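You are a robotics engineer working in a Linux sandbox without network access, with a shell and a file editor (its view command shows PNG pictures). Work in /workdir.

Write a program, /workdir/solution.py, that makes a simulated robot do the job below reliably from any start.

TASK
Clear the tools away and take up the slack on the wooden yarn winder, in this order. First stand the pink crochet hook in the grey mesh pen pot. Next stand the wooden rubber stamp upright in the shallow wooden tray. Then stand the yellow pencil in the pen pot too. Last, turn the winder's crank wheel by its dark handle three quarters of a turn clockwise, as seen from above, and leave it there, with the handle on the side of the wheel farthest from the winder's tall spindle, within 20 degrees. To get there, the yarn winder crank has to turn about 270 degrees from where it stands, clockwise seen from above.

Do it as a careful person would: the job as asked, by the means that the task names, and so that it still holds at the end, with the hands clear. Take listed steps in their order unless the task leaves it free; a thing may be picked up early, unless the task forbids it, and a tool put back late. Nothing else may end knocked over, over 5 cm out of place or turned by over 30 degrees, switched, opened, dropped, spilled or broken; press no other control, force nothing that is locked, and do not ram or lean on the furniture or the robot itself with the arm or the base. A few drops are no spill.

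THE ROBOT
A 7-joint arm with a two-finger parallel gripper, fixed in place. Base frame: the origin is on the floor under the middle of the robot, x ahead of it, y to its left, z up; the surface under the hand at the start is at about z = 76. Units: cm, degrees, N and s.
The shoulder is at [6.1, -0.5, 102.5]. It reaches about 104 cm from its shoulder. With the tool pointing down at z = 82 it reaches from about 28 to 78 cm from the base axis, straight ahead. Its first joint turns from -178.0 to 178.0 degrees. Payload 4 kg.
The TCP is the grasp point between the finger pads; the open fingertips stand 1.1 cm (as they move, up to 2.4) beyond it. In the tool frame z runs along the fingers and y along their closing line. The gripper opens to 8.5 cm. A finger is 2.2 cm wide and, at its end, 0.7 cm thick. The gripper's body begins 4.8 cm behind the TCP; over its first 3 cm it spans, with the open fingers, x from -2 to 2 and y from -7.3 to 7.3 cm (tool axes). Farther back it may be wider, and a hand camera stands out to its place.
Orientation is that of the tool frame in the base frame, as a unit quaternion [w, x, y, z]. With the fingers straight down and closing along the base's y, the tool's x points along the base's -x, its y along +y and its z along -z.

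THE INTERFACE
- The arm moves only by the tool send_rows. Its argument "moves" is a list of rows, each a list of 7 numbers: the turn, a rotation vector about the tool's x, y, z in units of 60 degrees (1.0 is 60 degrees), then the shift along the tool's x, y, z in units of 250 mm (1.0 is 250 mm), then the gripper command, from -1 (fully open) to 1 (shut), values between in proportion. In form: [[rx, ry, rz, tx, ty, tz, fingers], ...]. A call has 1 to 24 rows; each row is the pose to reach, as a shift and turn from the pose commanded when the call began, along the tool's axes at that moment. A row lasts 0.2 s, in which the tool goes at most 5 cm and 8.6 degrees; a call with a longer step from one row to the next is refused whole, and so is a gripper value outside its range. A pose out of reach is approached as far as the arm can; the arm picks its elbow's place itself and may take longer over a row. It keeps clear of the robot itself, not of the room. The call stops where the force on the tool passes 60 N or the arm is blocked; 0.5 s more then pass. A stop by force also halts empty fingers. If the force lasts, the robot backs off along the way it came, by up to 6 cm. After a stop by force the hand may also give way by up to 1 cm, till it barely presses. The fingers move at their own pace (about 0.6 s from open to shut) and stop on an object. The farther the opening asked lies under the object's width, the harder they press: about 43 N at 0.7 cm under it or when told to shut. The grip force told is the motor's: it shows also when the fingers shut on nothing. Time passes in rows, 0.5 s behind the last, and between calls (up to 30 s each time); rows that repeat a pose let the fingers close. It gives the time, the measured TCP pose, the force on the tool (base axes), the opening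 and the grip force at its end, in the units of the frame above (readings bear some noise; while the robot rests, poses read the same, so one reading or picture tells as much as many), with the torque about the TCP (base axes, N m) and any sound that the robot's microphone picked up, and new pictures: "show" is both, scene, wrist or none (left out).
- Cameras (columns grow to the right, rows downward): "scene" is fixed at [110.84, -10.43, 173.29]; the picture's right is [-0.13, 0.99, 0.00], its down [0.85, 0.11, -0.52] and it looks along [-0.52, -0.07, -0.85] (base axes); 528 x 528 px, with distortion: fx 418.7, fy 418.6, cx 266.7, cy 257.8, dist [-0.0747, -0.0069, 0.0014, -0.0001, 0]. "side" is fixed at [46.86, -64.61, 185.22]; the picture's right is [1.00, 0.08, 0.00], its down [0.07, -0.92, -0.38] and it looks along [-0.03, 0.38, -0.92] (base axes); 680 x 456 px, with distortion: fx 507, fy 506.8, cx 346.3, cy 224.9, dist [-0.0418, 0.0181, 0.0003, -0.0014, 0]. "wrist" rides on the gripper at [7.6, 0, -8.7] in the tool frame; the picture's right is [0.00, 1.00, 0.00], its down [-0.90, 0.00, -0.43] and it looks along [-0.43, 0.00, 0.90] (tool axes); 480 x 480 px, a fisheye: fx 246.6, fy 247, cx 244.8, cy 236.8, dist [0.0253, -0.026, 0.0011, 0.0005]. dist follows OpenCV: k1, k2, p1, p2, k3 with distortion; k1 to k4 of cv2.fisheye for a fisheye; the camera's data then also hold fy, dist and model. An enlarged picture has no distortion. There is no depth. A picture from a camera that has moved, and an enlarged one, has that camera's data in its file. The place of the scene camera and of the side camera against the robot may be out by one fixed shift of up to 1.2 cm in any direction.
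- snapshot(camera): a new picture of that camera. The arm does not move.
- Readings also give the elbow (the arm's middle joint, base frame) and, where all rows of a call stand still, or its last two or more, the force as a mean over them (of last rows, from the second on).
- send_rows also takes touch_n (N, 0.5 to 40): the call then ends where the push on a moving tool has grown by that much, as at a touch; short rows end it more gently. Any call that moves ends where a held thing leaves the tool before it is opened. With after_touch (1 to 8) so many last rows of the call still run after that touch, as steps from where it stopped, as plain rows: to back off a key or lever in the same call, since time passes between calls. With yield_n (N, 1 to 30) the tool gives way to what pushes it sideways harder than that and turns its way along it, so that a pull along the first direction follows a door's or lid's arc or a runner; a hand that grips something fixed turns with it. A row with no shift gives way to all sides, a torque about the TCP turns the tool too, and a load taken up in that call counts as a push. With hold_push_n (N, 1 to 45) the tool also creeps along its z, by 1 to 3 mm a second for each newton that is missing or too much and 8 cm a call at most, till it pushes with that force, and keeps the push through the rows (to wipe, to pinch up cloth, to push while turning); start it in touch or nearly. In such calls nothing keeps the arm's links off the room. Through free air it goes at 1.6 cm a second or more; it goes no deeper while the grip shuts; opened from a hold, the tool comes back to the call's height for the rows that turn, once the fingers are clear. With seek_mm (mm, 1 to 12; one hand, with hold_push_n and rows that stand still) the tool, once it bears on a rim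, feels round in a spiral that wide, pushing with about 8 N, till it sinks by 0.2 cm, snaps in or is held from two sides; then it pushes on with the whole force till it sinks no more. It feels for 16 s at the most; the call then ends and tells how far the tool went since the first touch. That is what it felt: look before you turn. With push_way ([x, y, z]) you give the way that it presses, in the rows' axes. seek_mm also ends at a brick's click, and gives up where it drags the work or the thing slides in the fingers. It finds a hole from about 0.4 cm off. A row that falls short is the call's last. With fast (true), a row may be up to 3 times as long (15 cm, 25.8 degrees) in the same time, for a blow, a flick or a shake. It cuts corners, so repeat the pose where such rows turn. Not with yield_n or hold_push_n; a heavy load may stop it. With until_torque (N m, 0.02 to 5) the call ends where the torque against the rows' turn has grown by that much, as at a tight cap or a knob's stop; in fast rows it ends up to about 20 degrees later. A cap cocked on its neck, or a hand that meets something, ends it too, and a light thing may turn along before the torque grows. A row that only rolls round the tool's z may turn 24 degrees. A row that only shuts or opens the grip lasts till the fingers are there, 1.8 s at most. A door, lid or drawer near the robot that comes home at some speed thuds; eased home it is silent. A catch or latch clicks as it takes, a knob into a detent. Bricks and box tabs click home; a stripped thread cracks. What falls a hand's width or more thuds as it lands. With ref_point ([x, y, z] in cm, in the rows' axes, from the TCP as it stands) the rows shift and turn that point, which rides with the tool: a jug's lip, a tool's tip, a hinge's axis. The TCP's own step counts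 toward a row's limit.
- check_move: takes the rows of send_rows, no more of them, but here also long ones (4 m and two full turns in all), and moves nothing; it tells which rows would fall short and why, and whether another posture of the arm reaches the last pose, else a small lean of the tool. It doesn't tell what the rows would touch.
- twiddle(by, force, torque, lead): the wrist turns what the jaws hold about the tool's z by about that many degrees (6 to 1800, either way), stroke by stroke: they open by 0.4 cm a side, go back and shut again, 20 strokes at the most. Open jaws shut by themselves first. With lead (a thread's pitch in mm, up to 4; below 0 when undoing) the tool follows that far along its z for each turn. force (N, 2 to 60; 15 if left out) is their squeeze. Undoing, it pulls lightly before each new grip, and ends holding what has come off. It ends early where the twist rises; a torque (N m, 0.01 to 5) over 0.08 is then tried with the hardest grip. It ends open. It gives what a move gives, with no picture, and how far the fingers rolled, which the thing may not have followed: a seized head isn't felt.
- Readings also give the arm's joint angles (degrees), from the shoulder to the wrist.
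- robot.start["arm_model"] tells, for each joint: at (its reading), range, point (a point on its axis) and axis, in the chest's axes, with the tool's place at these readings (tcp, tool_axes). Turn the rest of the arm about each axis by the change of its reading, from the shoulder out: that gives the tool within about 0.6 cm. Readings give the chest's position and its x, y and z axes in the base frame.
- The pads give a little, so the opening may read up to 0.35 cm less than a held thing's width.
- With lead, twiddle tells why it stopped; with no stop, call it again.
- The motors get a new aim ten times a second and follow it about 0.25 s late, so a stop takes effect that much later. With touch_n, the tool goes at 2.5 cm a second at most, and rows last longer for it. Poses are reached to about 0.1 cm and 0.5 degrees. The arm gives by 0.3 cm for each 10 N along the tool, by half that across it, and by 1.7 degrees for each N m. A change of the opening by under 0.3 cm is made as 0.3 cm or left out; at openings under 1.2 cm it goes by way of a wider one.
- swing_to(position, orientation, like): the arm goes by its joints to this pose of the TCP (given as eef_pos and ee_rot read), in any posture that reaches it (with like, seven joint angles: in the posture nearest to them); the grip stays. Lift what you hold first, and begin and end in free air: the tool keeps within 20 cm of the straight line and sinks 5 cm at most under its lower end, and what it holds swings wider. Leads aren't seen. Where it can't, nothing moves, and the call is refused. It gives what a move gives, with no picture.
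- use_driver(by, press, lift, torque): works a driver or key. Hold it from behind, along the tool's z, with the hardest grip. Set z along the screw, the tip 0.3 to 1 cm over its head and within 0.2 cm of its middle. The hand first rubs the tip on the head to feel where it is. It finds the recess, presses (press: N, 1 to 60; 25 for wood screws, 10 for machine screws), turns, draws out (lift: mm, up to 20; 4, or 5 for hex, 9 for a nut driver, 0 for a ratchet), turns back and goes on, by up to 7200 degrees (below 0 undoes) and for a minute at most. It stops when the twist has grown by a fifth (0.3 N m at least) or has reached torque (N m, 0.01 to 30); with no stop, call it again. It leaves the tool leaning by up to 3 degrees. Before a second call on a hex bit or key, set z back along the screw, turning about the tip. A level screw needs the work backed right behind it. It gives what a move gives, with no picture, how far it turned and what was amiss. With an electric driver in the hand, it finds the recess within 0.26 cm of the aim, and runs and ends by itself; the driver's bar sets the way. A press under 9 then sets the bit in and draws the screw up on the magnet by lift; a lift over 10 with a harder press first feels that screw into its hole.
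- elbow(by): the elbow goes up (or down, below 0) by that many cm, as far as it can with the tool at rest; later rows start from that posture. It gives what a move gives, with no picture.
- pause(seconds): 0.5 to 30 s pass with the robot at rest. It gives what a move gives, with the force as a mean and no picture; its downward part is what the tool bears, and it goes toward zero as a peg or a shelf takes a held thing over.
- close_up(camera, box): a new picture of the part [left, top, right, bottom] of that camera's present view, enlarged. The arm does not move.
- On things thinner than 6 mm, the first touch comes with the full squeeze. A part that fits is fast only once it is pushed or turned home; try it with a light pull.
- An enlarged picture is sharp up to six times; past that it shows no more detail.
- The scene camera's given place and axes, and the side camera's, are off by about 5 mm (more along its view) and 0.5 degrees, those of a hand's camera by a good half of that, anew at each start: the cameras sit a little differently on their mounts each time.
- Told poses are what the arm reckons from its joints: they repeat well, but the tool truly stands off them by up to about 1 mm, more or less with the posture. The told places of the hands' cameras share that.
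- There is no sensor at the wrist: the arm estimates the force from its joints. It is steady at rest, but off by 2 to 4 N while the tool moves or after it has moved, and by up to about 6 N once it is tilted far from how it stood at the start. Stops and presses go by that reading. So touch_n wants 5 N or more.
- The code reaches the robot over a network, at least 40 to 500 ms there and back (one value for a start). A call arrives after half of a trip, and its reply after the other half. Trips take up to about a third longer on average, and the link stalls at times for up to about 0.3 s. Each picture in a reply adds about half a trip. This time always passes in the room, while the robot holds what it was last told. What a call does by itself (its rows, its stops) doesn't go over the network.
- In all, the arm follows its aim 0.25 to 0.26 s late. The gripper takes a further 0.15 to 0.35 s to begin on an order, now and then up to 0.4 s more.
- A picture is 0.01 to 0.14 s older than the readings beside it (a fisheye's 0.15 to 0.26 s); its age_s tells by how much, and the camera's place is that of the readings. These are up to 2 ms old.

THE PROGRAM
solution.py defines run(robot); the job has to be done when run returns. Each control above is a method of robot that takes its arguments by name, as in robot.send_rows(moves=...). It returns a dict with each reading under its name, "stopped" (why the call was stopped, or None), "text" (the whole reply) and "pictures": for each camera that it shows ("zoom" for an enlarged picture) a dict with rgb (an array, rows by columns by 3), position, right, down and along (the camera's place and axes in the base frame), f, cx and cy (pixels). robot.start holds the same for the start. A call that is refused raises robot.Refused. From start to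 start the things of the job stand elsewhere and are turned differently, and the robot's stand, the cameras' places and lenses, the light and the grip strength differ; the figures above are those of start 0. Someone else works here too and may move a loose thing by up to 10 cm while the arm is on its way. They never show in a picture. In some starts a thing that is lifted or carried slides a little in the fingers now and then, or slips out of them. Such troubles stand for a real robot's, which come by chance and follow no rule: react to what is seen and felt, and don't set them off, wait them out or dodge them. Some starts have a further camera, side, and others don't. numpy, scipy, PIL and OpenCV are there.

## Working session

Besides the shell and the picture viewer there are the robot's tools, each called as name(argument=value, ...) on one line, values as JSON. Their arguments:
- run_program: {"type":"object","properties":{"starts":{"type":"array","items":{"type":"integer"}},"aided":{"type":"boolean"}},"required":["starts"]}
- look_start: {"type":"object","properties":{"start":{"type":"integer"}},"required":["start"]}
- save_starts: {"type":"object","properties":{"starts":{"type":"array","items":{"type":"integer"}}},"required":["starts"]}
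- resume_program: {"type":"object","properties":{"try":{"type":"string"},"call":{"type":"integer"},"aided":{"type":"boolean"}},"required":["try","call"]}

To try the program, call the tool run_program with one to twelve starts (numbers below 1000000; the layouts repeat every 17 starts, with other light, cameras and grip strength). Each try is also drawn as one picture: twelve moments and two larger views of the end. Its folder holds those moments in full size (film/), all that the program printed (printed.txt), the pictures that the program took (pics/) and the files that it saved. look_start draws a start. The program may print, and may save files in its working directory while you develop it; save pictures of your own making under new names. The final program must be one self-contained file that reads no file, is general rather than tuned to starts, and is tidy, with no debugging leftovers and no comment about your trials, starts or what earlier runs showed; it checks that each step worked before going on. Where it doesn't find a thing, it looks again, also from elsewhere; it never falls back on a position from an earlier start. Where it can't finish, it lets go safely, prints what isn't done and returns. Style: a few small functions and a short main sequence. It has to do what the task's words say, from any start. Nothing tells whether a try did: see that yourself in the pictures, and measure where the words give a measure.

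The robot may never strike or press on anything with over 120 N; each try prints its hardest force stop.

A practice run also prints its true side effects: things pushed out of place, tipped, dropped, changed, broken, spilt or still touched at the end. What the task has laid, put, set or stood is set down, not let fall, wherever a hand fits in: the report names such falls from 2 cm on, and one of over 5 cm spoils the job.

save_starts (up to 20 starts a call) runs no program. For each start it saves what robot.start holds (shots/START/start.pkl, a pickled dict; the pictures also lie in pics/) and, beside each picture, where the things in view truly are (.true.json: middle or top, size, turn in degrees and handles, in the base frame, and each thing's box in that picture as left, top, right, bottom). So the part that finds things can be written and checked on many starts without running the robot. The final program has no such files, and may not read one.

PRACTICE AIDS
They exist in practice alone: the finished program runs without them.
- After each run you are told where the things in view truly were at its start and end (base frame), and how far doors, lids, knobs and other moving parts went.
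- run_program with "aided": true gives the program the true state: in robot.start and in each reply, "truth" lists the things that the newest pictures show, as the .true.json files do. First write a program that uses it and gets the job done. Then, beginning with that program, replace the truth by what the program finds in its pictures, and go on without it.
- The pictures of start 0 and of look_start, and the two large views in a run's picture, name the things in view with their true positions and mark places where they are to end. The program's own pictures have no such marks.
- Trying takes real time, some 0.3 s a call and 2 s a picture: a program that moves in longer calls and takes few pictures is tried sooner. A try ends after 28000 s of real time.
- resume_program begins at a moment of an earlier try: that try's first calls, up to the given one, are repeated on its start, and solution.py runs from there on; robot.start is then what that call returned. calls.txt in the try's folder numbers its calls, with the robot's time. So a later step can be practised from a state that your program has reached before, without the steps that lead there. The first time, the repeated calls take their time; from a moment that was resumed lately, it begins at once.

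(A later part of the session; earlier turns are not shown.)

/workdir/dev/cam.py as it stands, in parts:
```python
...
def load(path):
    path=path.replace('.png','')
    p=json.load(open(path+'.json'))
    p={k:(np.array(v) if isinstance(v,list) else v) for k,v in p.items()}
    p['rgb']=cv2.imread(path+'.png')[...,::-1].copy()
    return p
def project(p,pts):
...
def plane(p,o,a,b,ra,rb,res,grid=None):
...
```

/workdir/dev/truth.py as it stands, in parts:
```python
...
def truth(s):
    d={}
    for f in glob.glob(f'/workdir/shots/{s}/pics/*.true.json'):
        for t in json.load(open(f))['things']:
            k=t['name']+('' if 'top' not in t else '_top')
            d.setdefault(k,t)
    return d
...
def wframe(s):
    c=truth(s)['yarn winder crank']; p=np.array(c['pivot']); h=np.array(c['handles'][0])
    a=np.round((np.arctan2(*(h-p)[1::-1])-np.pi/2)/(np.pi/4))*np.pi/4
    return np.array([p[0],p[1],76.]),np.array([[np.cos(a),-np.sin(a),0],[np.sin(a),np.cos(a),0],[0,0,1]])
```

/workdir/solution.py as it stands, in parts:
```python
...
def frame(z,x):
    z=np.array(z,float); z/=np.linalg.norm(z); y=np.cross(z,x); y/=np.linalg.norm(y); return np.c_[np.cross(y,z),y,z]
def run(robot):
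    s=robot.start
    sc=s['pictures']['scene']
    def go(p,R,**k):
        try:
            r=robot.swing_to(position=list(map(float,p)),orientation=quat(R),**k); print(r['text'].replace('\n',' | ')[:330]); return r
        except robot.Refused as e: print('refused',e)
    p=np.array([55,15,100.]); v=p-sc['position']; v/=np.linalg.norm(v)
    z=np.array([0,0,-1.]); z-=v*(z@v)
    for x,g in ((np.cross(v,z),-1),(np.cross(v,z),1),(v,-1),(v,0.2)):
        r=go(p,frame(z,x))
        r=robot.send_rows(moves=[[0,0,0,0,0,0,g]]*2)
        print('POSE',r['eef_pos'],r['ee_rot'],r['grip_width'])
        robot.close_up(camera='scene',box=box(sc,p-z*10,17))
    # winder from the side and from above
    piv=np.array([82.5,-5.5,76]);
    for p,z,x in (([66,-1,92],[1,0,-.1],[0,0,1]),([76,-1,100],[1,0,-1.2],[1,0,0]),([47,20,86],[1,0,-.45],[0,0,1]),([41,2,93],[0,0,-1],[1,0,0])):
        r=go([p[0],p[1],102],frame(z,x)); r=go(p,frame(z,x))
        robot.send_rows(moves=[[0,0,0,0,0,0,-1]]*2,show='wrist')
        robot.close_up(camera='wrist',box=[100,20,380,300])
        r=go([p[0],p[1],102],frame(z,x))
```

View /workdir/dev/a.png

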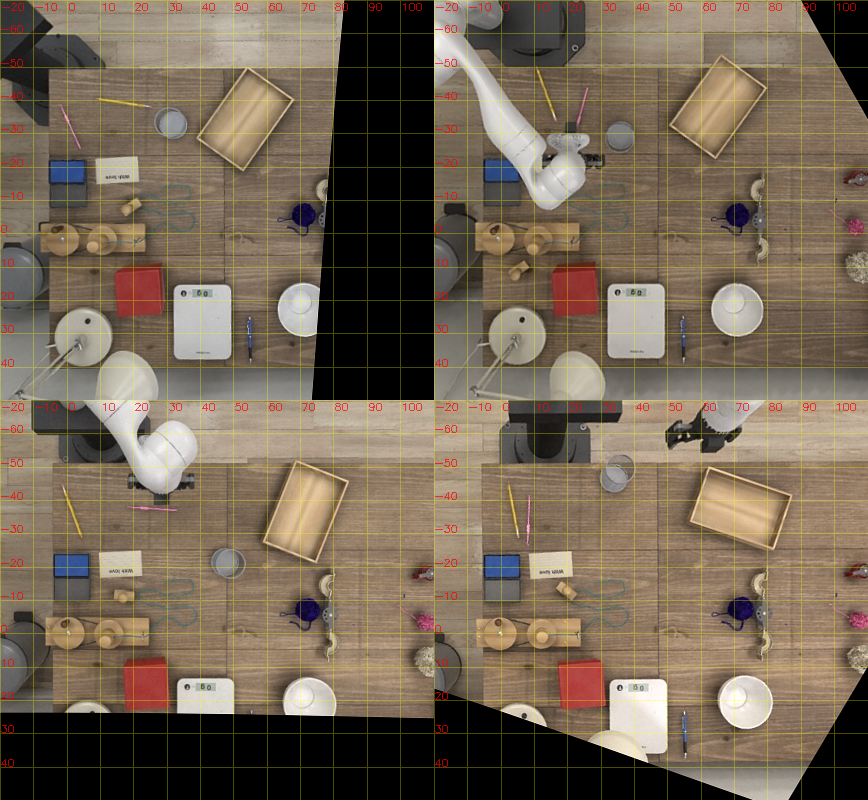

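```bash
cd /workdir; cat > dev/base.py <<'E'
"""Stands the crochet hook and the pencil in the pen pot and the stamp in the tray, then turns the winder's crank.

Lengths are in cm and angles in degrees; a pose is a 4 x 4 matrix in the base frame.
"""
import itertools

import cv2
import numpy as np
from scipy.optimize import minimize
from scipy.spatial import cKDTree
from scipy.spatial.transform import Rotation

TABLE = 76.0
FULL_OPENING = 8.5


class Trouble(Exception):
    """A step did not work out."""


# ---------------------------------------------------------------- geometry

def shift(x=0.0, y=0.0, z=0.0):
    pose = np.eye(4)
    pose[:3, 3] = x, y, z
    return pose


def turn(axes, *angles):
    pose = np.eye(4)
    pose[:3, :3] = Rotation.from_euler(axes, angles, degrees=True).as_matrix().reshape(3, 3)
    return pose


def apply(pose, points):
    return np.asarray(points, float) @ pose[:3, :3].T + pose[:3, 3]


def azimuth(vector):
    return np.degrees(np.arctan2(vector[1], vector[0]))


def wrap(angle):
    return (angle + 180) % 360 - 180


def hand_pose(point, heading, lean, at=(0, 0, 0)):
    """The hand with its spot `at` on `point`, its camera towards `heading` and its fingers leaning that way."""
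    return shift(*point) @ turn("ZYX", heading, -lean, 180) @ shift(*-np.array(at, float))


def box(x, y, z, step=0.5):
    """Points on the faces of a box with the given spans."""
    grid = np.meshgrid(*[np.linspace(a, b, int((b - a) / step) + 2) for a, b in (x, y, z)], indexing="ij")
    points = np.stack(grid, -1)
    return np.vstack([np.take(points, [0, -1], axis).reshape(-1, 3) for axis in range(3)])


def lathe(profile, x=0.0, y=0.0, step=0.5):
    """Points on an upright round shape with the given (radius, height) profile."""
    rings = np.vstack([np.linspace(a, b, int(np.hypot(*np.subtract(b, a)) / step) + 2)
                       for a, b in zip(profile, profile[1:])])
    around = np.linspace(0, 2 * np.pi, max(12, int(2 * np.pi * rings[:, 0].max() / step)), endpoint=False)
    return np.vstack([np.c_[x + r * np.cos(around), y + r * np.sin(around), 0 * around + z] for r, z in rings])


def hand_points(opening):
    """The outline of the hand in the tool frame: fingers, knuckles, body, cameras and wrist."""
    pad = opening / 2
    finger = np.vstack([box((-1.1, 1.1), (pad, pad + 0.75), (-1.4, 2.4)),
                        box((-1.4, 1.4), (pad, pad + 3.0), (-4.5, -1.4), 1),
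                        box((-2, 2), (2, pad / 2 + 5.4), (-9, -4.5), 1)])
    return np.vstack([finger, finger * [1, -1, 1], box((-5.3, 9.7), (-1.7, 1.7), (-12, -8), 1),
                      box((0, 7.7), (-4.5, 4.5), (-16.5, -13), 1.5),
                      lathe([(0, -4.8), (2, -4.8), (3.8, -9.8), (3.8, -24), (6, -27), (6, -35)], step=1.5)])


# ---------------------------------------------------------------- the arm

class Arm:
    def __init__(self, robot):
        self.robot, self.now, self.opening = robot, robot.start, FULL_OPENING
        model = robot.start["arm_model"]
        joints = np.array(model["point"] + [model["tcp"]]) + robot.start["chest position"]
        self.shoulder = np.append(joints[0, :2], joints[1, 2])
        self.links = np.linalg.norm(np.diff(joints[[1, 3, 5, 7]], axis=0), axis=1)
        self.limits = np.array(model["range"])

    @property
    def pose(self):
        pose = shift(*self.now["eef_pos"])
        pose[:3, :3] = Rotation.from_quat(self.now["ee_rot"], scalar_first=True).as_matrix()
        return pose

    def postures(self, poses):
        """Joint angles [posture, pose, joint] for several places of the elbow and both ways of the wrist."""
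        upper, fore, hand = self.links
        poses = np.array(poses)
        wrist = poses[:, :3, 3] - hand * poses[:, :3, 2] - self.shoulder
        span = np.linalg.norm(wrist, axis=1)
        bend = np.arccos(np.clip((span ** 2 - upper ** 2 - fore ** 2) / (2 * upper * fore), -1, 1))
        pitch = np.arccos(wrist[:, 2] / span) - np.arctan2(fore * np.sin(bend), upper + fore * np.cos(bend))
        upright = Rotation.from_euler("ZY", np.c_[np.arctan2(wrist[:, 1], wrist[:, 0]), pitch])
        tool = Rotation.from_matrix(poses[:, :3, :3]) * Rotation.from_euler("Z", np.pi)
        found = []
        for swivel in np.radians([0.1, 15, -15, 30, -30]):
            arm = Rotation.from_rotvec(swivel * wrist / span[:, None]) * upright
            root = arm.as_euler("ZYZ", degrees=True) * [1, 1, -1]
            back = np.abs(root[:, 2:]) > 110
            root = np.where(back, root * [1, -1, 1] + [180, 0, 180], root)
            end = ((arm * Rotation.from_euler("Y", bend[:, None])).inv() * tool).as_euler("ZYZ", degrees=True)
            for way in (end * [-1, 1, -1], end * -1 + [180, 0, 180]):
                found.append(wrap(np.c_[root, np.degrees(bend), way]))
        return np.array(found)

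    def posture(self, poses):
        """The joint angles to begin these poses with, and their strain: about 0 if easy, over 1 if out of reach."""
        joints = self.postures(poses)
        room = np.minimum(joints - self.limits[:, 0], self.limits[:, 1] - joints).min(axis=(1, 2))
        jump = np.abs(np.diff(joints, axis=1, prepend=joints[:, :1])).max(axis=(1, 2))
        travel = np.abs(joints[:, 0] - self.now["joint angles"]).max(axis=1)
        strain = np.exp((10 - room) / 10) + (jump / 70) ** 4 + travel / 1500 + np.abs(joints[:, 0, 2]) / 1500
        return joints[strain.argmin(), 0], strain.min()

    def follow(self, poses, **options):
        """Goes through the poses, one row each; tells why it stopped early, if it did."""
        for first in range(0, len(poses), 24):
            steps = np.linalg.inv(self.pose) @ np.array(poses[first:first + 24])
            rows = np.c_[Rotation.from_matrix(steps[:, :3, :3]).as_rotvec(degrees=True) / 60, steps[:, :3, 3] / 25,
                         np.full(len(steps), 1 - 2 * self.opening / FULL_OPENING)]
            self.now = self.robot.send_rows(moves=rows.tolist(), **options)
            if self.now["stopped"]:
                return self.now["stopped"]
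        return None

    def line(self, goal, pace=3.0, **options):
        """Goes straight to the pose at `pace` cm a row; tells why it stopped early, if it did."""
        start = self.pose
        way = goal[:3, 3] - start[:3, 3]
        twist = Rotation.from_matrix(start[:3, :3].T @ goal[:3, :3]).as_rotvec()
        count = int(max(np.linalg.norm(way) / pace, np.degrees(np.linalg.norm(twist)) / 6)) + 1
        poses = [shift(*way * part) @ start for part in np.arange(1, count + 1) / count]
        for number, pose in enumerate(poses, 1):
            pose[:3, :3] = start[:3, :3] @ Rotation.from_rotvec(twist * number / count).as_matrix()
        return self.follow(poses, **options)

    def swing(self, goal, joints):
        turned = Rotation.from_matrix(goal[:3, :3]).as_quat(scalar_first=True)
        self.now = self.robot.swing_to(position=goal[:3, 3].tolist(), orientation=turned.tolist(),
                                       like=joints.tolist())
        return self.now["stopped"]

    def grip(self, opening):
        self.opening = opening
        self.now = self.robot.send_rows(moves=[[0] * 6 + [1 - 2 * opening / FULL_OPENING]] * 2)
        return self.now["grip_width"]
E
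python3 - <<'E'
import sys; sys.path.insert(0,'dev')
from base import *; from truth import start
class R: pass
for s in (0,1,4,9,13):
    r=R(); r.start=start(s); a=Arm(r)
    P=a.postures([a.pose])[:,0]
    print(r.start['joint angles'], P[np.abs(P-r.start['joint angles']).sum(1).argmin()].round(1), a.links)
print(a.postures([hand_pose((47,20,86),0,65.8)])[:,0].round())
E
cat > dev/exp1.py <<'E'
def tr(arm,name,top=False):
    r=arm.robot.snapshot(camera='scene')
    for t in r['truth']:
        if t['name']==name and ('top' in t)==top: return t
def st(arm,tag):
    n=arm.now; print(tag,n['t'],n['stopped'],n['eef_pos'],n['ft_force'],n['grip_width'],n['gripper_force'],n['joint angles'])
def zoom(arm,c,r,cam='scene'):
    p=arm.robot.start['pictures'][cam]
    v=np.array(c)-p['position']; z=v@p['along']
    u=p['cx']+p['f']*(v@p['right'])/z; w=p['cy']+p['f']*(v@p['down'])/z; h=p['f']*r/z
    try: arm.robot.close_up(camera=cam,box=[int(u-h),int(w-h),int(u+h),int(w+h)])
    except Exception as e: print(e)
def go(arm,poses):
    q,s=arm.posture(poses); print('plan',q.round(),round(s,2)); arm.swing(poses[0],q); st(arm,'swung')
def stick(arm,name,L,lean):
    t=tr(arm,name); c=np.array(t['centre']); best=[]
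    for h in (t['yaw'],t['yaw']+180):
        d=turn('Z',h)[:3,0]; p=c-d*(L/2-2.5); p[2]=TABLE
        g=hand_pose(p,h,lean,(-1.1,0,2.4)); ps=[shift(z=18)@g,shift(z=9)@g,g]
        best.append((arm.posture(ps)[1],h,ps))
    s,h,ps=min(best,key=lambda b:b[0]); g=ps[-1]
    arm.grip(3); go(arm,ps)
    arm.line(shift(z=1)@g); st(arm,'above')
    arm.line(shift(z=-.5)@g,pace=.2,touch_n=6); st(arm,'touch'); print('   dz',arm.pose[2,3]-g[2,3])
    arm.line(shift(z=.15)@arm.pose); st(arm,'back');print('   dz',arm.pose[2,3]-g[2,3])
    arm.grip(0); st(arm,'shut')
    held=np.linalg.inv(arm.pose)@shift(*c)@turn('Z',h)
    arm.line(shift(z=3)@arm.pose,pace=1); st(arm,'lift'); print(tr(arm,name))
    arm.line(shift(z=20)@arm.pose,show='wrist'); st(arm,'lift'); print(tr(arm,name))
    zoom(arm,arm.pose[:3,3],8)
    pot=np.array(tr(arm,'pot',True)['top']); best=[]
    for h in range(0,360,10):
        s=shift(*pot)@turn('Z',h)@shift(1.6,0,0.2)@turn('Y',72)@shift(-L/2)
        g=s@np.linalg.inv(held); ps=[shift(z=12)@g,shift(z=6)@g,g]
        best.append((arm.posture(ps)[1],h,ps))
    s,h,ps=min(best,key=lambda b:b[0]); g=ps[-1]
    go(arm,ps); arm.robot.snapshot(camera='wrist'); print(tr(arm,name),'expected',(arm.pose@held)[:3,3].round(1))
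    arm.line(shift(z=1)@g,pace=1.5); st(arm,'in')
    arm.line(shift(z=-.8)@g,pace=.2,touch_n=5,show='wrist'); st(arm,'touch'); print('   dz',arm.pose[2,3]-g[2,3]);print(tr(arm,name))
    zoom(arm,pot+[0,0,9],12)
    arm.grip(3); st(arm,'open')
    arm.line(shift(z=4)@arm.pose@shift(z=-8),show='wrist'); print(tr(arm,name),tr(arm,'pot',True))
    arm.line(shift(z=6)@arm.pose)
def crank(arm):
    t=tr(arm,'yarn winder crank'); piv=np.array(t['pivot']); hd=np.array(t['handles'][0]); a0=azimuth(hd-piv); best=[]
    for h in range(0,360,15):
      for lean in (0,10,20,30,40):
        ps=[hand_pose(apply(shift(piv[0],piv[1],83.6)@turn('Z',a0-a),[3.6,0,0]),h,lean,(0,0,1)) for a in range(0,271,45)]
        ps=[shift(z=12)@ps[0]]+ps
        best.append((arm.posture(ps)[1]+lean/200,h,lean,ps))
    s,h,lean,ps=min(best,key=lambda b:b[0]); print(h,lean)
    arm.grip(4.5); go(arm,ps); arm.line(ps[1],pace=1.5,show='wrist'); st(arm,'down')
    arm.grip(1.65); st(arm,'shut')
    for k in range(9):
        arm.follow([hand_pose(apply(shift(piv[0],piv[1],83.6)@turn('Z',a0-a),[3.6,0,0]),h,lean,(0,0,1)) for a in range(30*k+6,30*k+31,6)]); st(arm,'turn'); print('    ',arm.now['torque'],[t['now'] for t in arm.now['truth'] if 'now' in t])
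    arm.grip(4.5); arm.line(shift(z=12)@arm.pose,show='wrist'); print(tr(arm,'yarn winder crank'))
def run(robot):
    arm=Arm(robot)
    stick(arm,'crochet hook',15.2,25)
    stick(arm,'pencil',17.2,40)
    crank(arm)
E
cat dev/base.py dev/exp1.py > solution.py
```

```text
[12.1, 29.2, 43.4, 80.3, -19.9, 78.4, -148.4] [  15.7   32.9   51.7   79.1  -25.5   80.2 -144.3] [42.08059648 31.4447913  30.95001454]
[-0.2, 17.5, -36.4, 89.8, 10.6, 76.2, 142.4] [ -4.4  17.4 -42.4  90.7  11.9  76.6 140.5] [42.08190229 31.43997615 30.95001616]
[118.9, -44.1, 80.4, 91.1, 43.6, 95.8, 143.3] [-41.5  16.4 -44.3  89.5  11.4  78.8 176. ] [42.0886885  31.44137084 30.95005977]
[63.6, 21.5, -0.6, 86.4, 0.2, 72.1, 115.8] [ 6.400e+01  2.140e+01 -2.000e-01  8.660e+01  1.000e-01  7.200e+01
  1.158e+02] [42.07840539 31.44670889 30.95002746]
[-42.6, 48.4, -88.5, 85.3, 48.6, 91.9, 137.2] [-36.6  29.4 -57.8  86.9  25.2  77.5 156.7] [42.08413597 31.43466399 30.95005977]
[[  57.   51.   -0.  146.  127.   76.  165.]
 [  57.   51.   -0.  146.  -53.  -76.  -15.]
 [  44.   53.  -19.  146.  124.   88.  174.]
 [  44.   53.  -19.  146.  -56.  -88.   -6.]
 [  71.   53.   19.  146.  133.   64.  155.]
 [  71.   53.   19.  146.  -47.  -64.  -25.]
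 [  32.   58.  -36.  146.  123.  100. -178.]
 [  32.   58.  -36.  146.  -57. -100.    2.]
 [  83.   58.   36.  146.  142.   54.  142.]
 [  83.   58.   36.  146.  -38.  -54.  -38.]]
```

run_program(starts=[9], aided=true)

```text
start 9: the program ran to its end; ended at 103 s after 67 calls; force stops 0; side effects: none; picture: runs/005_start9/film.png
truly, at the start (base frame, cm): crochet hook middle [39.8, 9.1, 76.3], turned -164.0 degrees; pot top [60.6, 35.4, 76.4], turned -154.0 degrees; rubber stamp middle [61.0, 20.5, 79.8], turned 163.0 degrees; wooden tray top [50.5, 64.5, 76.3], turned -153.0 degrees; pencil middle [42.4, -6.0, 76.4], turned 134.0 degrees; yarn winder crank middle [82.1, -5.5, 79.4], turned to 0.0 degrees (shut 0.0, open 360.0); pen pot middle [60.6, 35.4, 80.9], turned -154.0 degrees; wooden tray middle [50.5, 64.5, 77.5], turned -153.0 degrees
truly, at the end (base frame, cm): crochet hook middle [62.7, 34.8, 83.3], turned 167.0 degrees; pot top [60.6, 35.4, 76.4], turned -154.0 degrees; rubber stamp middle [61.0, 20.5, 79.8], turned 163.0 degrees; wooden tray top [50.5, 64.5, 76.3], turned -153.0 degrees; pencil middle [49.4, -2.9, 76.4], turned 132.0 degrees; yarn winder crank middle [82.6, -5.9, 79.4], turned to 261.1 degrees (shut 0.0, open 360.0); yarn winder spindle middle [82.5, 6.5, 83.0], turned to 783.2 degrees (shut 0.0, open 360.0); ink pad middle [66.5, -5.0, 76.8], turned -90.0 degrees; loose yarn middle [76.9, 16.0, 79.4]; desk lamp switch middle [106.9, 1.2, 78.2], slid to -0.0 (shut 0.0, open 0.2); box lid middle [96.5, 17.5, 83.1], turned -86.0 degrees; desk lamp middle [109.5, 9.4, 98.8], turned -165.0 degrees; index card middle [62.5, 9.5, 76.1], turned -87.0 degrees; gift box middle [96.5, 17.5, 80.1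], turned -86.0 degrees
truly, parts that move: yarn winder crank turns from 0 (shut) to 360 (open) degrees: 0 at the start, 0 to 261.1 on the way, 261.1 at the end; yarn winder spindle turns from 0 (shut) to 360 (open) degrees: 0 at the start, 0 to 783.2 on the way, 783.2 at the end; cream second upper arch turns from 0 (shut) to 180 (open) degrees: 168 at the start, 168 to 168 on the way, 168 at the end; cream second lower arch turns from 0 (shut) to 180 (open) degrees: 168 at the start, 168 to 168 on the way, 168 at the end; desk lamp switch slides from 0 (shut) to 2 (open) mm: -0 at the start, -0 to -0 on the way, -0 at the end; kitchen scale tare button slides from 0 (shut) to 2 (open) mm: -0 at the start, -0 to -0 on the way, -0 at the end
 44.1, 102.6]
   dz -0.7596666144961688
{'name': 'pencil', 'centre': [49.4, -2.9, 76.4], 'size': [17.2, 0.8, 0.8], 'yaw': 132.0, 'tilt': 68, 'foot_top_z': [75.9, 76.9]}
open 64.4 None [61.6, 35.24, 91.08] [0.6, -1.3, 0.7] 3.01 0.0 [44.8, 41.8, 1.5, 79.9, 36.4, 44.2, 102.6]
{'name': 'pencil', 'centre': [49.4, -2.9, 76.4], 'size': [17.2, 0.8, 0.8], 'yaw': 132.0, 'tilt': 68, 'foot_top_z': [75.9, 76.9]} {'name': 'pot', 'top': [60.6, 35.4, 76.4], 'size': [5.5, 5.5], 'yaw': -154.0}
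15 30
plan [-10.  43.  -0.  66. -17.  45.  34.] 0.07
swung 74.7 None [78.4, -5.65, 96.45] [-2.2, -1.8, 0.9] 4.5 0.0 [-10.0, 42.6, -0.8, 66.4, -16.5, 44.5, 33.4]
down 77.0 None [78.46, -5.6, 84.55] [-1.8, -2.1, 1.8] 4.5 0.1 [-12.3, 50.7, -5.0, 74.2, -18.0, 28.8, 39.2]
shut 79.1 None [78.44, -5.59, 84.54] [-2.1, -1.7, 1.6] 1.83 16.3 [-12.2, 50.7, -4.9, 74.2, -18.0, 28.8, 39.2]
turn 81.9 None [78.96, -3.85, 84.5] [1.7, -1.4, 2.3] 1.89 15.9 [-9.3, 50.9, -3.2, 73.6, -17.7, 28.9, 36.3]
     [0.24, -0.03, 0.06] [28.8, 86.5, -0.0, -0.0]
turn 84.1 None [80.0, -2.76, 84.47] [-3.4, -4.4, 3.3] 1.92 17.5 [-7.6, 52.1, -2.1, 70.8, -17.4, 30.5, 34.4]
     [0.36, 0.02, 0.07] [51.0, 152.9, -0.0, -0.0]
turn 86.3 None [81.92, -1.95, 84.39] [-5.4, -2.4, 2.9] 1.83 15.2 [-6.0, 54.4, -0.9, 65.6, -17.0, 33.1, 32.5]
     [-0.16, 0.07, 0.0] [79.5, 238.4, -0.0, -0.0]
turn 88.0 None [84.02, -1.95, 84.39] [-1.7, 4.2, 0.5] 1.8 13.9 [-6.6, 56.9, -1.7, 60.5, -17.1, 35.0, 33.1]
     [-0.18, -0.06, -0.16] [107.9, 323.7, -0.0, -0.0]
turn 90.5 None [85.36, -3.89, 84.5] [3.5, 2.9, 1.5] 1.89 16.2 [-7.7, 59.1, -1.1, 55.2, -16.7, 38.6, 33.2]
     [0.24, 0.03, 0.14] [151.8, 455.5, -0.0, -0.0]
turn 92.7 None [85.45, -5.89, 84.46] [-0.2, 1.5, 0.5] 1.83 14.0 [-8.9, 59.9, -0.8, 53.0, -16.3, 40.7, 33.6]
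     [0.05, 0.05, -0.02] [183.6, 550.7, -0.0, -0.0]
turn 94.8 None [85.05, -7.34, 84.47] [-1.7, 2.4, 0.2] 1.92 14.9 [-11.0, 59.7, -1.9, 53.6, -16.8, 40.6, 35.4]
     [0.14, 0.01, -0.07] [207.6, 622.9, -0.0, -0.0]
turn 97.2 None [83.85, -8.62, 84.45] [0.5, 3.5, 0.6] 1.92 16.2 [-12.7, 58.2, -3.0, 57.4, -16.9, 38.4, 37.7]
     [0.3, -0.01, -0.12] [235.0, 704.9, -0.0, -0.0]
turn 99.4 None [82.18, -9.28, 84.47] [3.5, 3.3, -0.4] 1.89 17.1 [-14.2, 56.3, -4.0, 61.5, -17.2, 36.9, 39.1]
     [0.49, -0.07, 0.08] [261.0, 783.1, -0.0, -0.0]
{'name': 'yarn winder crank', 'centre': [82.6, -5.9, 79.4], 'handles': [[83.1, -9.1, 83.0]], 'moves': 'turns', 'axis': [0.0, 0.0, -1.0], 'pivot': [82.5, -5.5, 78.8], 'now': 261.1, 'shut_open': [0.0, 360.0]}
```

```bash
cd /workdir; d=$(ls -d runs/* | tail -1); sed -e "s/'name': //; s/'size': [^]]*], //" $d/printed.txt | cut -c1-220
```

```text
plan [ -8.  41. -44.  78.  20.  96. 160.] 0.66
swung 5.7 None [44.72, 10.51, 96.66] [-1.1, 0.7, 0.6] 3.01 0.1 [-8.0, 42.5, -44.1, 76.6, 20.5, 95.9, 159.5]
above 7.8 None [44.65, 10.5, 79.59] [0.5, -0.6, 0.6] 3.01 0.0 [-6.3, 55.8, -39.3, 86.9, 28.5, 74.8, 155.5]
touch 10.3 stopped in row 8: the force on the tool changed by as much as was asked; the commanded pose now lies on the row's line, as far along as the tool got [44.8, 10.5, 78.59] [-0.3, 0.7, 0.9] 3.01 0.1 [-6.1, 56.9, -
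   dz -0.05001877680273026
back 11.2 None [44.78, 10.46, 78.74] [-0.1, 0.1, -0.3] 3.01 0.1 [-6.2, 56.7, -39.0, 86.9, 29.0, 73.9, 155.3]
   dz 0.09998122319726122
shut 12.8 None [44.77, 10.45, 78.75] [-0.1, 0.1, -0.2] 0.59 24.7 [-6.2, 56.7, -39.0, 87.0, 29.0, 73.9, 155.3]
lift 14.3 None [44.73, 10.46, 81.79] [-2.3, -0.8, 0.0] 0.59 25.3 [-6.8, 53.9, -40.3, 86.3, 27.5, 77.2, 156.0]
{'crochet hook', 'centre': [39.8, 9.0, 79.3], 'yaw': -165.0, 'tilt': 7, 'foot_top_z': [79.0, 79.7]}
lift 16.8 None [44.73, 10.48, 101.74] [-1.4, 0.5, -0.4] 0.59 25.3 [-7.9, 40.2, -45.9, 70.8, 19.7, 103.6, 160.4]
{'crochet hook', 'centre': [39.8, 9.0, 99.0], 'yaw': -164.0, 'tilt': 8, 'foot_top_z': [98.3, 99.8]}
plan [52. 38. -0. 77. 53. 61. 83.] 0.06
swung 23.5 None [60.56, 35.39, 101.47] [-2.3, -1.4, 0.5] 0.59 25.3 [51.3, 37.9, -1.6, 76.8, 54.2, 61.2, 81.8]
{'crochet hook', 'centre': [61.5, 35.0, 95.7], 'yaw': 160.0, 'tilt': 75, 'foot_top_z': [88.3, 103.2]} expected [61.3 35.2 95.8]
in 26.3 None [60.56, 35.23, 90.47] [-1.3, -1.2, 0.7] 0.59 25.3 [52.7, 45.9, 1.2, 83.6, 60.0, 52.0, 68.5]
touch 28.9 stopped in row 9: the force on the tool changed by as much as was asked; the commanded pose now lies on the row's line, as far along as the tool got [60.68, 35.32, 89.34] [-0.5, -1.9, 2.4] 0.59 24.4 [54.2, 47.
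   dz -0.14266378257210022
{'crochet hook', 'centre': [61.5, 34.9, 83.7], 'yaw': 162.0, 'tilt': 75, 'foot_top_z': [76.2, 91.1]}
open 31.1 None [60.63, 35.22, 89.34] [-1.5, -1.4, 1.2] 3.01 0.0 [54.2, 47.1, 3.4, 84.2, 60.2, 50.4, 66.7]
{'crochet hook', 'centre': [62.7, 34.8, 83.3], 'yaw': 167.0, 'tilt': 67, 'foot_top_z': [76.2, 90.4]} {'name': 'pot', 'top': [60.6, 35.4, 76.4], 'size': [5.5, 5.5], 'yaw': -154.0}
plan [-33.  48. -19.  63.  -5. 106. 150.] 0.97
swung 40.8 None [47.08, -10.86, 96.55] [-1.3, -0.1, -0.5] 3.01 0.0 [-33.7, 48.8, -19.8, 62.6, -4.3, 105.6, 149.9]
above 42.7 None [47.1, -10.87, 79.54] [-1.9, -1.2, 0.9] 3.01 0.1 [-33.7, 62.1, -18.9, 69.4, -0.3, 87.0, 153.1]
touch 45.1 stopped in row 8: the force on the tool changed by as much as was asked; the commanded pose now lies on the row's line, as far along as the tool got [47.08, -10.9, 78.5] [-2.7, 0.2, 2.1] 3.01 0.1 [-34.0, 62.8,
   dz -0.04557303414074454
back 46.0 None [47.09, -10.9, 78.6] [-1.9, 0.3, 1.8] 3.01 0.2 [-34.0, 62.6, -19.0, 70.0, -0.1, 85.4, 153.3]
   dz 0.054426965859249776
shut 47.5 None [47.09, -10.9, 78.6] [-1.8, 0.3, 1.8] 0.0 22.1 [-34.0, 62.6, -19.0, 70.0, -0.1, 85.4, 153.3]
lift 49.0 None [47.12, -10.92, 81.66] [-0.6, -1.3, 1.3] 0.0 21.9 [-34.3, 59.9, -19.7, 69.7, -0.5, 88.3, 152.6]
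{'pencil', 'centre': [49.4, -2.9, 76.4], 'yaw': 132.0, 'tilt': 68, 'foot_top_z': [75.9, 76.9]}
lift 51.5 None [47.17, -10.85, 101.69] [0.3, -0.6, 2.1] 0.0 22.0 [-34.5, 47.0, -23.1, 57.0, -4.1, 112.9, 146.4]
{'pencil', 'centre': [49.4, -2.9, 76.4], 'yaw': 132.0, 'tilt': 68, 'foot_top_z': [75.9, 76.9]}
plan [ 44.  35.  -0.  68.  30.  60. 115.] 0.06
swung 56.8 None [61.6, 35.2, 103.94] [-1.3, 1.0, 2.0] 0.0 21.7 [43.0, 34.8, -1.5, 67.9, 30.7, 60.6, 114.4]
{'pencil', 'centre': [49.4, -2.9, 76.4], 'yaw': 132.0, 'tilt': 68, 'foot_top_z': [75.9, 76.9]} expected [61.6 35.2 96.8]
in 59.6 None [61.67, 35.13, 92.86] [0.2, -1.3, 1.1] 0.0 21.6 [44.2, 40.4, 0.8, 79.1, 35.7, 45.8, 104.7]
touch 62.1 None [61.65, 35.22, 91.15] [1.7, -0.7, -0.3] 0.0 21.4 [44.7, 41.7, 1.5, 80.0, 36.5, 44.1, 102.6]
   dz -0.7596666144961688
{'pencil', 'centre': [49.4, -2.9, 76.4], 'yaw': 132.0, 'tilt': 68, 'foot_top_z': [75.9, 76.9]}
open 64.4 None [61.6, 35.24, 91.08] [0.6, -1.3, 0.7] 3.01 0.0 [44.8, 41.8, 1.5, 79.9, 36.4, 44.2, 102.6]
{'pencil', 'centre': [49.4, -2.9, 76.4], 'yaw': 132.0, 'tilt': 68, 'foot_top_z': [75.9, 76.9]} {'name': 'pot', 'top': [60.6, 35.4, 76.4], 'size': [5.5, 5.5], 'yaw': -154.0}
15 30
plan [-10.  43.  -0.  66. -17.  45.  34.] 0.07
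swung 74.7 None [78.4, -5.65, 96.45] [-2.2, -1.8, 0.9] 4.5 0.0 [-10.0, 42.6, -0.8, 66.4, -16.5, 44.5, 33.4]
down 77.0 None [78.46, -5.6, 84.55] [-1.8, -2.1, 1.8] 4.5 0.1 [-12.3, 50.7, -5.0, 74.2, -18.0, 28.8, 39.2]
shut 79.1 None [78.44, -5.59, 84.54] [-2.1, -1.7, 1.6] 1.83 16.3 [-12.2, 50.7, -4.9, 74.2, -18.0, 28.8, 39.2]
turn 81.9 None [78.96, -3.85, 84.5] [1.7, -1.4, 2.3] 1.89 15.9 [-9.3, 50.9, -3.2, 73.6, -17.7, 28.9, 36.3]
     [0.24, -0.03, 0.06] [28.8, 86.5, -0.0, -0.0]
turn 84.1 None [80.0, -2.76, 84.47] [-3.4, -4.4, 3.3] 1.92 17.5 [-7.6, 52.1, -2.1, 70.8, -17.4, 30.5, 34.4]
     [0.36, 0.02, 0.07] [51.0, 152.9, -0.0, -0.0]
turn 86.3 None [81.92, -1.95, 84.39] [-5.4, -2.4, 2.9] 1.83 15.2 [-6.0, 54.4, -0.9, 65.6, -17.0, 33.1, 32.5]
     [-0.16, 0.07, 0.0] [79.5, 238.4, -0.0, -0.0]
turn 88.0 None [84.02, -1.95, 84.39] [-1.7, 4.2, 0.5] 1.8 13.9 [-6.6, 56.9, -1.7, 60.5, -17.1, 35.0, 33.1]
     [-0.18, -0.06, -0.16] [107.9, 323.7, -0.0, -0.0]
turn 90.5 None [85.36, -3.89, 84.5] [3.5, 2.9, 1.5] 1.89 16.2 [-7.7, 59.1, -1.1, 55.2, -16.7, 38.6, 33.2]
     [0.24, 0.03, 0.14] [151.8, 455.5, -0.0, -0.0]
turn 92.7 None [85.45, -5.89, 84.46] [-0.2, 1.5, 0.5] 1.83 14.0 [-8.9, 59.9, -0.8, 53.0, -16.3, 40.7, 33.6]
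     [0.05, 0.05, -0.02] [183.6, 550.7, -0.0, -0.0]
turn 94.8 None [85.05, -7.34, 84.47] [-1.7, 2.4, 0.2] 1.92 14.9 [-11.0, 59.7, -1.9, 53.6, -16.8, 40.6, 35.4]
     [0.14, 0.01, -0.07] [207.6, 622.9, -0.0, -0.0]
turn 97.2 None [83.85, -8.62, 84.45] [0.5, 3.5, 0.6] 1.92 16.2 [-12.7, 58.2, -3.0, 57.4, -16.9, 38.4, 37.7]
     [0.3, -0.01, -0.12] [235.0, 704.9, -0.0, -0.0]
turn 99.4 None [82.18, -9.28, 84.47] [3.5, 3.3, -0.4] 1.89 17.1 [-14.2, 56.3, -4.0, 61.5, -17.2, 36.9, 39.1]
     [0.49, -0.07, 0.08] [261.0, 783.1, -0.0, -0.0]
{'yarn winder crank', 'centre': [82.6, -5.9, 79.4], 'handles': [[83.1, -9.1, 83.0]], 'moves': 'turns', 'axis': [0.0, 0.0, -1.0], 'pivot': [82.5, -5.5, 78.8], 'now': 261.1, 'shut_open': [0.0, 360.0]}
```

```bash
cd /workdir; cat > dev/colstat.py <<'E'
import sys,os; sys.path.insert(0,'dev')
from cam import *; from truth import *; from base import *
np.set_printoptions(precision=2,suppress=True,linewidth=200)
def feat(rgb):
    l=np.log(rgb.astype(float)+4); return np.stack([l.mean(-1),l[...,0]-l[...,2],(l[...,0]+l[...,2])/2-l[...,1]],-1)
def samp(p,P):
    uv=project(p,P).astype(np.float32); h,w=p['rgb'].shape[:2]
    ok=(uv[:,0]>1)&(uv[:,0]<w-2)&(uv[:,1]>1)&(uv[:,1]<h-2)
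    if p.get('model')=='fisheye': ok&=(uv[:,1]<270)&(np.hypot(*(uv-240).T)<250)
    if ok.mean()<.7: return None
    return feat(cv2.remap(p['rgb'],uv[ok][None,:,0],uv[ok][None,:,1],cv2.INTER_LINEAR)[0])
rs=np.random.default_rng(0); U=lambda a,b,n=300: rs.uniform(a,b,(n,3))
out={}
for s in sorted(map(int,os.listdir('shots'))):
    T=truth(s); o,R=wframe(s); W=lambda P:P@R.T+o; pics=start(s)['pictures']
    at=lambda k,P,a='centre':apply(shift(*T[k][a])@turn('Z',T[k]['yaw']),P)
    for c,p in pics.items():
        t=samp(p,W(U([5,25,0],[35,45,0])))
        if t is None: continue
        ref=np.median(t,0); out.setdefault((c,'ref'),[]).append(ref); out.setdefault((c,'tablesd'),[]).append(np.percentile(np.abs(t-ref),80,axis=0))
        for k,P in dict(tray=at('wooden tray_top',U([-9,-5,0],[9,5,0]),'top'),wheel=W(U([-3,-3,3.4],[3,1,3.4])),pot=at('pot_top',U([-2,-2,0],[2,2,0]),'top'),floor=W(U([30,55,0],[70,70,0])),far=W(U([30,-5,0],[60,15,0])),near=W(U([0,-20,0],[14,-6,0])),card=W(U([10,17,0],[20,23,0]))).items():
            v=samp(p,P)
            if v is not None: out.setdefault((c,k),[]).append(np.median(v,0)-ref)
        for k,P,ch,sg in (('hook',at('crochet hook',U([-6,-2.5,0],[6,2.5,0],2000)),2,1),('pencil',at('pencil',U([-5,-2.5,0],[6,2.5,0],2000)),2,-1),('handle',W(U([-2,1.6,7],[2,5.6,7],1000)),0,-1),('stamp',at('rubber stamp',U([-3,-3,-2],[3,3,-2],1000)),1,1)):
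            v=samp(p,P)
            if v is not None: out.setdefault((c,k),[]).append(np.median(v[np.argsort(-sg*v[:,ch])[:len(v)//12]],0)-ref)
for k in sorted(out,key=lambda k:k[::-1]):
    v=np.array(out[k]); print(k,len(v),np.percentile(v,3,axis=0),np.median(v,0),np.percentile(v,97,axis=0))
E
python3 dev/colstat.py
```

```text
('scene', 'card') 37 [ 0.46 -0.23 -0.01] [ 0.57 -0.21 -0.01] [ 0.63 -0.19 -0.01]
('side', 'card') 37 [ 0.43 -0.21 -0.02] [ 0.56 -0.2  -0.01] [ 0.64 -0.18 -0.01]
('wrist', 'card') 21 [ 0.47 -0.21 -0.01] [ 0.57 -0.2  -0.01] [ 0.63 -0.19 -0.01]
('scene', 'far') 37 [ 0.03 -0.02 -0.01] [ 0.09 -0.   -0.  ] [0.16 0.02 0.  ]
('side', 'far') 36 [-0.02  0.   -0.01] [ 0.08  0.01 -0.  ] [0.14 0.03 0.  ]
('scene', 'floor') 36 [-0.36 -0.19 -0.01] [ 0.36 -0.12 -0.  ] [ 0.48 -0.07  0.  ]
('side', 'floor') 35 [ 0.24 -0.18 -0.01] [ 0.4  -0.12 -0.  ] [ 0.49 -0.08  0.  ]
('wrist', 'floor') 7 [ 0.36 -0.14 -0.01] [ 0.41 -0.11 -0.  ] [ 0.47 -0.09  0.  ]
('scene', 'handle') 37 [-1.11  0.3  -0.06] [-0.96  0.43  0.01] [-0.73  0.61  0.04]
('side', 'handle') 37 [-0.96  0.27 -0.03] [-0.77  0.4   0.01] [-0.52  0.57  0.04]
('wrist', 'handle') 3 [-1.04  0.42  0.01] [-1.    0.43  0.01] [-0.97  0.47  0.03]
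('scene', 'hook') 37 [ 0.01 -0.11  0.23] [ 0.16 -0.05  0.27] [ 0.34 -0.01  0.3 ]
('side', 'hook') 37 [ 0.11 -0.12  0.22] [ 0.26 -0.08  0.24] [ 0.32 -0.03  0.29]
('wrist', 'hook') 26 [-0.01 -0.12  0.25] [ 0.27 -0.08  0.31] [ 0.41 -0.01  0.36]
('scene', 'near') 37 [-0.16  0.04 -0.02] [-0.03  0.07 -0.01] [0.05 0.14 0.01]
('side', 'near') 36 [-0.2   0.06 -0.01] [-0.06  0.07 -0.01] [ 0.01  0.09 -0.01]
('wrist', 'near') 1 [-0.    0.07 -0.01] [-0.    0.07 -0.01] [-0.    0.07 -0.01]
('scene', 'pencil') 37 [-0.17  0.28 -0.32] [ 0.12  0.52 -0.26] [ 0.27  0.66 -0.11]
('side', 'pencil') 37 [-0.08  0.19 -0.3 ] [ 0.14  0.5  -0.24] [ 0.28  0.61 -0.11]
('wrist', 'pencil') 28 [-0.09  0.6  -0.41] [ 0.13  0.7  -0.34] [ 0.32  0.84 -0.29]
('scene', 'pot') 37 [ 0.05 -0.38  0.02] [ 0.2  -0.37  0.03] [ 0.39 -0.34  0.03]
('side', 'pot') 37 [ 0.15 -0.36  0.02] [ 0.29 -0.35  0.02] [ 0.41 -0.33  0.03]
('wrist', 'pot') 17 [ 0.09 -0.37  0.02] [ 0.18 -0.35  0.02] [ 0.38 -0.34  0.03]
('scene', 'ref') 37 [ 4.58  0.23 -0.04] [ 4.67  0.36 -0.02] [4.84 0.49 0.  ]
('side', 'ref') 37 [ 4.58  0.21 -0.03] [ 4.67  0.35 -0.02] [4.95 0.41 0.  ]
('wrist', 'ref') 28 [ 4.53  0.25 -0.04] [ 4.68  0.37 -0.02] [ 4.84  0.42 -0.  ]
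('scene', 'stamp') 37 [-0.75  0.22 -0.09] [-0.22  0.3  -0.07] [-0.05  0.53  0.17]
('side', 'stamp') 37 [-0.74  0.19 -0.08] [-0.02  0.24 -0.06] [0.15 0.48 0.11]
('wrist', 'stamp') 7 [-0.8   0.31 -0.08] [-0.33  0.32 -0.08] [-0.16  0.59  0.23]
('scene', 'tablesd') 37 [0.09 0.03 0.01] [0.12 0.04 0.01] [0.17 0.21 0.02]
('side', 'tablesd') 37 [0.09 0.03 0.01] [0.11 0.04 0.01] [0.35 0.22 0.02]
('wrist', 'tablesd') 28 [0.09 0.02 0.01] [0.12 0.03 0.01] [0.16 0.09 0.02]
('scene', 'tray') 37 [ 0.4   0.03 -0.03] [ 0.47  0.05 -0.03] [ 0.54  0.08 -0.02]
('side', 'tray') 37 [ 0.35  0.05 -0.03] [ 0.46  0.06 -0.03] [ 0.53  0.08 -0.03]
('wrist', 'tray') 7 [ 0.43  0.04 -0.03] [ 0.46  0.06 -0.03] [ 0.53  0.08 -0.03]
('scene', 'wheel') 37 [ 0.12  0.12 -0.05] [ 0.23  0.15 -0.04] [ 0.3   0.18 -0.03]
('side', 'wheel') 37 [ 0.07  0.15 -0.05] [ 0.21  0.18 -0.05] [ 0.29  0.2  -0.04]
('wrist', 'wheel') 3 [ 0.12  0.18 -0.05] [ 0.16  0.19 -0.04] [ 0.18  0.21 -0.04]
```

```bash
cd /workdir; cat > dev/featview.py <<'E'
import sys,os; sys.path.insert(0,'dev')
from cam import *; from truth import *; from base import *
def feat(bgr):
    l=np.log(bgr.astype(np.float32)+4); return np.stack([l.mean(-1),l[...,2]-l[...,0],(l[...,0]+l[...,2])/2-l[...,1]],-1)
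rows=[]
for s,c in ((0,'scene'),(7,'scene'),(14,'scene'),(3,'wrist'),(9,'z')):
    o,R=wframe(s); p=start(s)['pictures'][c] if c!='z' else load('runs/005_start9/pics/'+sorted(f for f in os.listdir('runs/005_start9/pics') if 'wrist.png' in f)[-1])
    im=plane(p,o,R[:,0],-R[:,1],(-15,75),(-52,16),0.24)
    f=feat(cv2.GaussianBlur(im,(0,0),.7)); ref=np.median(f[30:100,80:200].reshape(-1,3),0) if c!='z' else np.median(f[130:180,130:200].reshape(-1,3),0); f-=ref
    g=lambda x:cv2.cvtColor(np.clip(x*255,0,255).astype(np.uint8),cv2.COLOR_GRAY2BGR)
    rows.append(np.hstack([im,g(.4+f[...,1]*1.6),g(.3-f[...,2]*8),g(.2+(f[...,1]+.35*f[...,0]-f[...,2])*2.5)]))
cv2.imwrite('dev/a.png',np.vstack(rows))
E
python3 dev/featview.py
```

```text
(no output)
```

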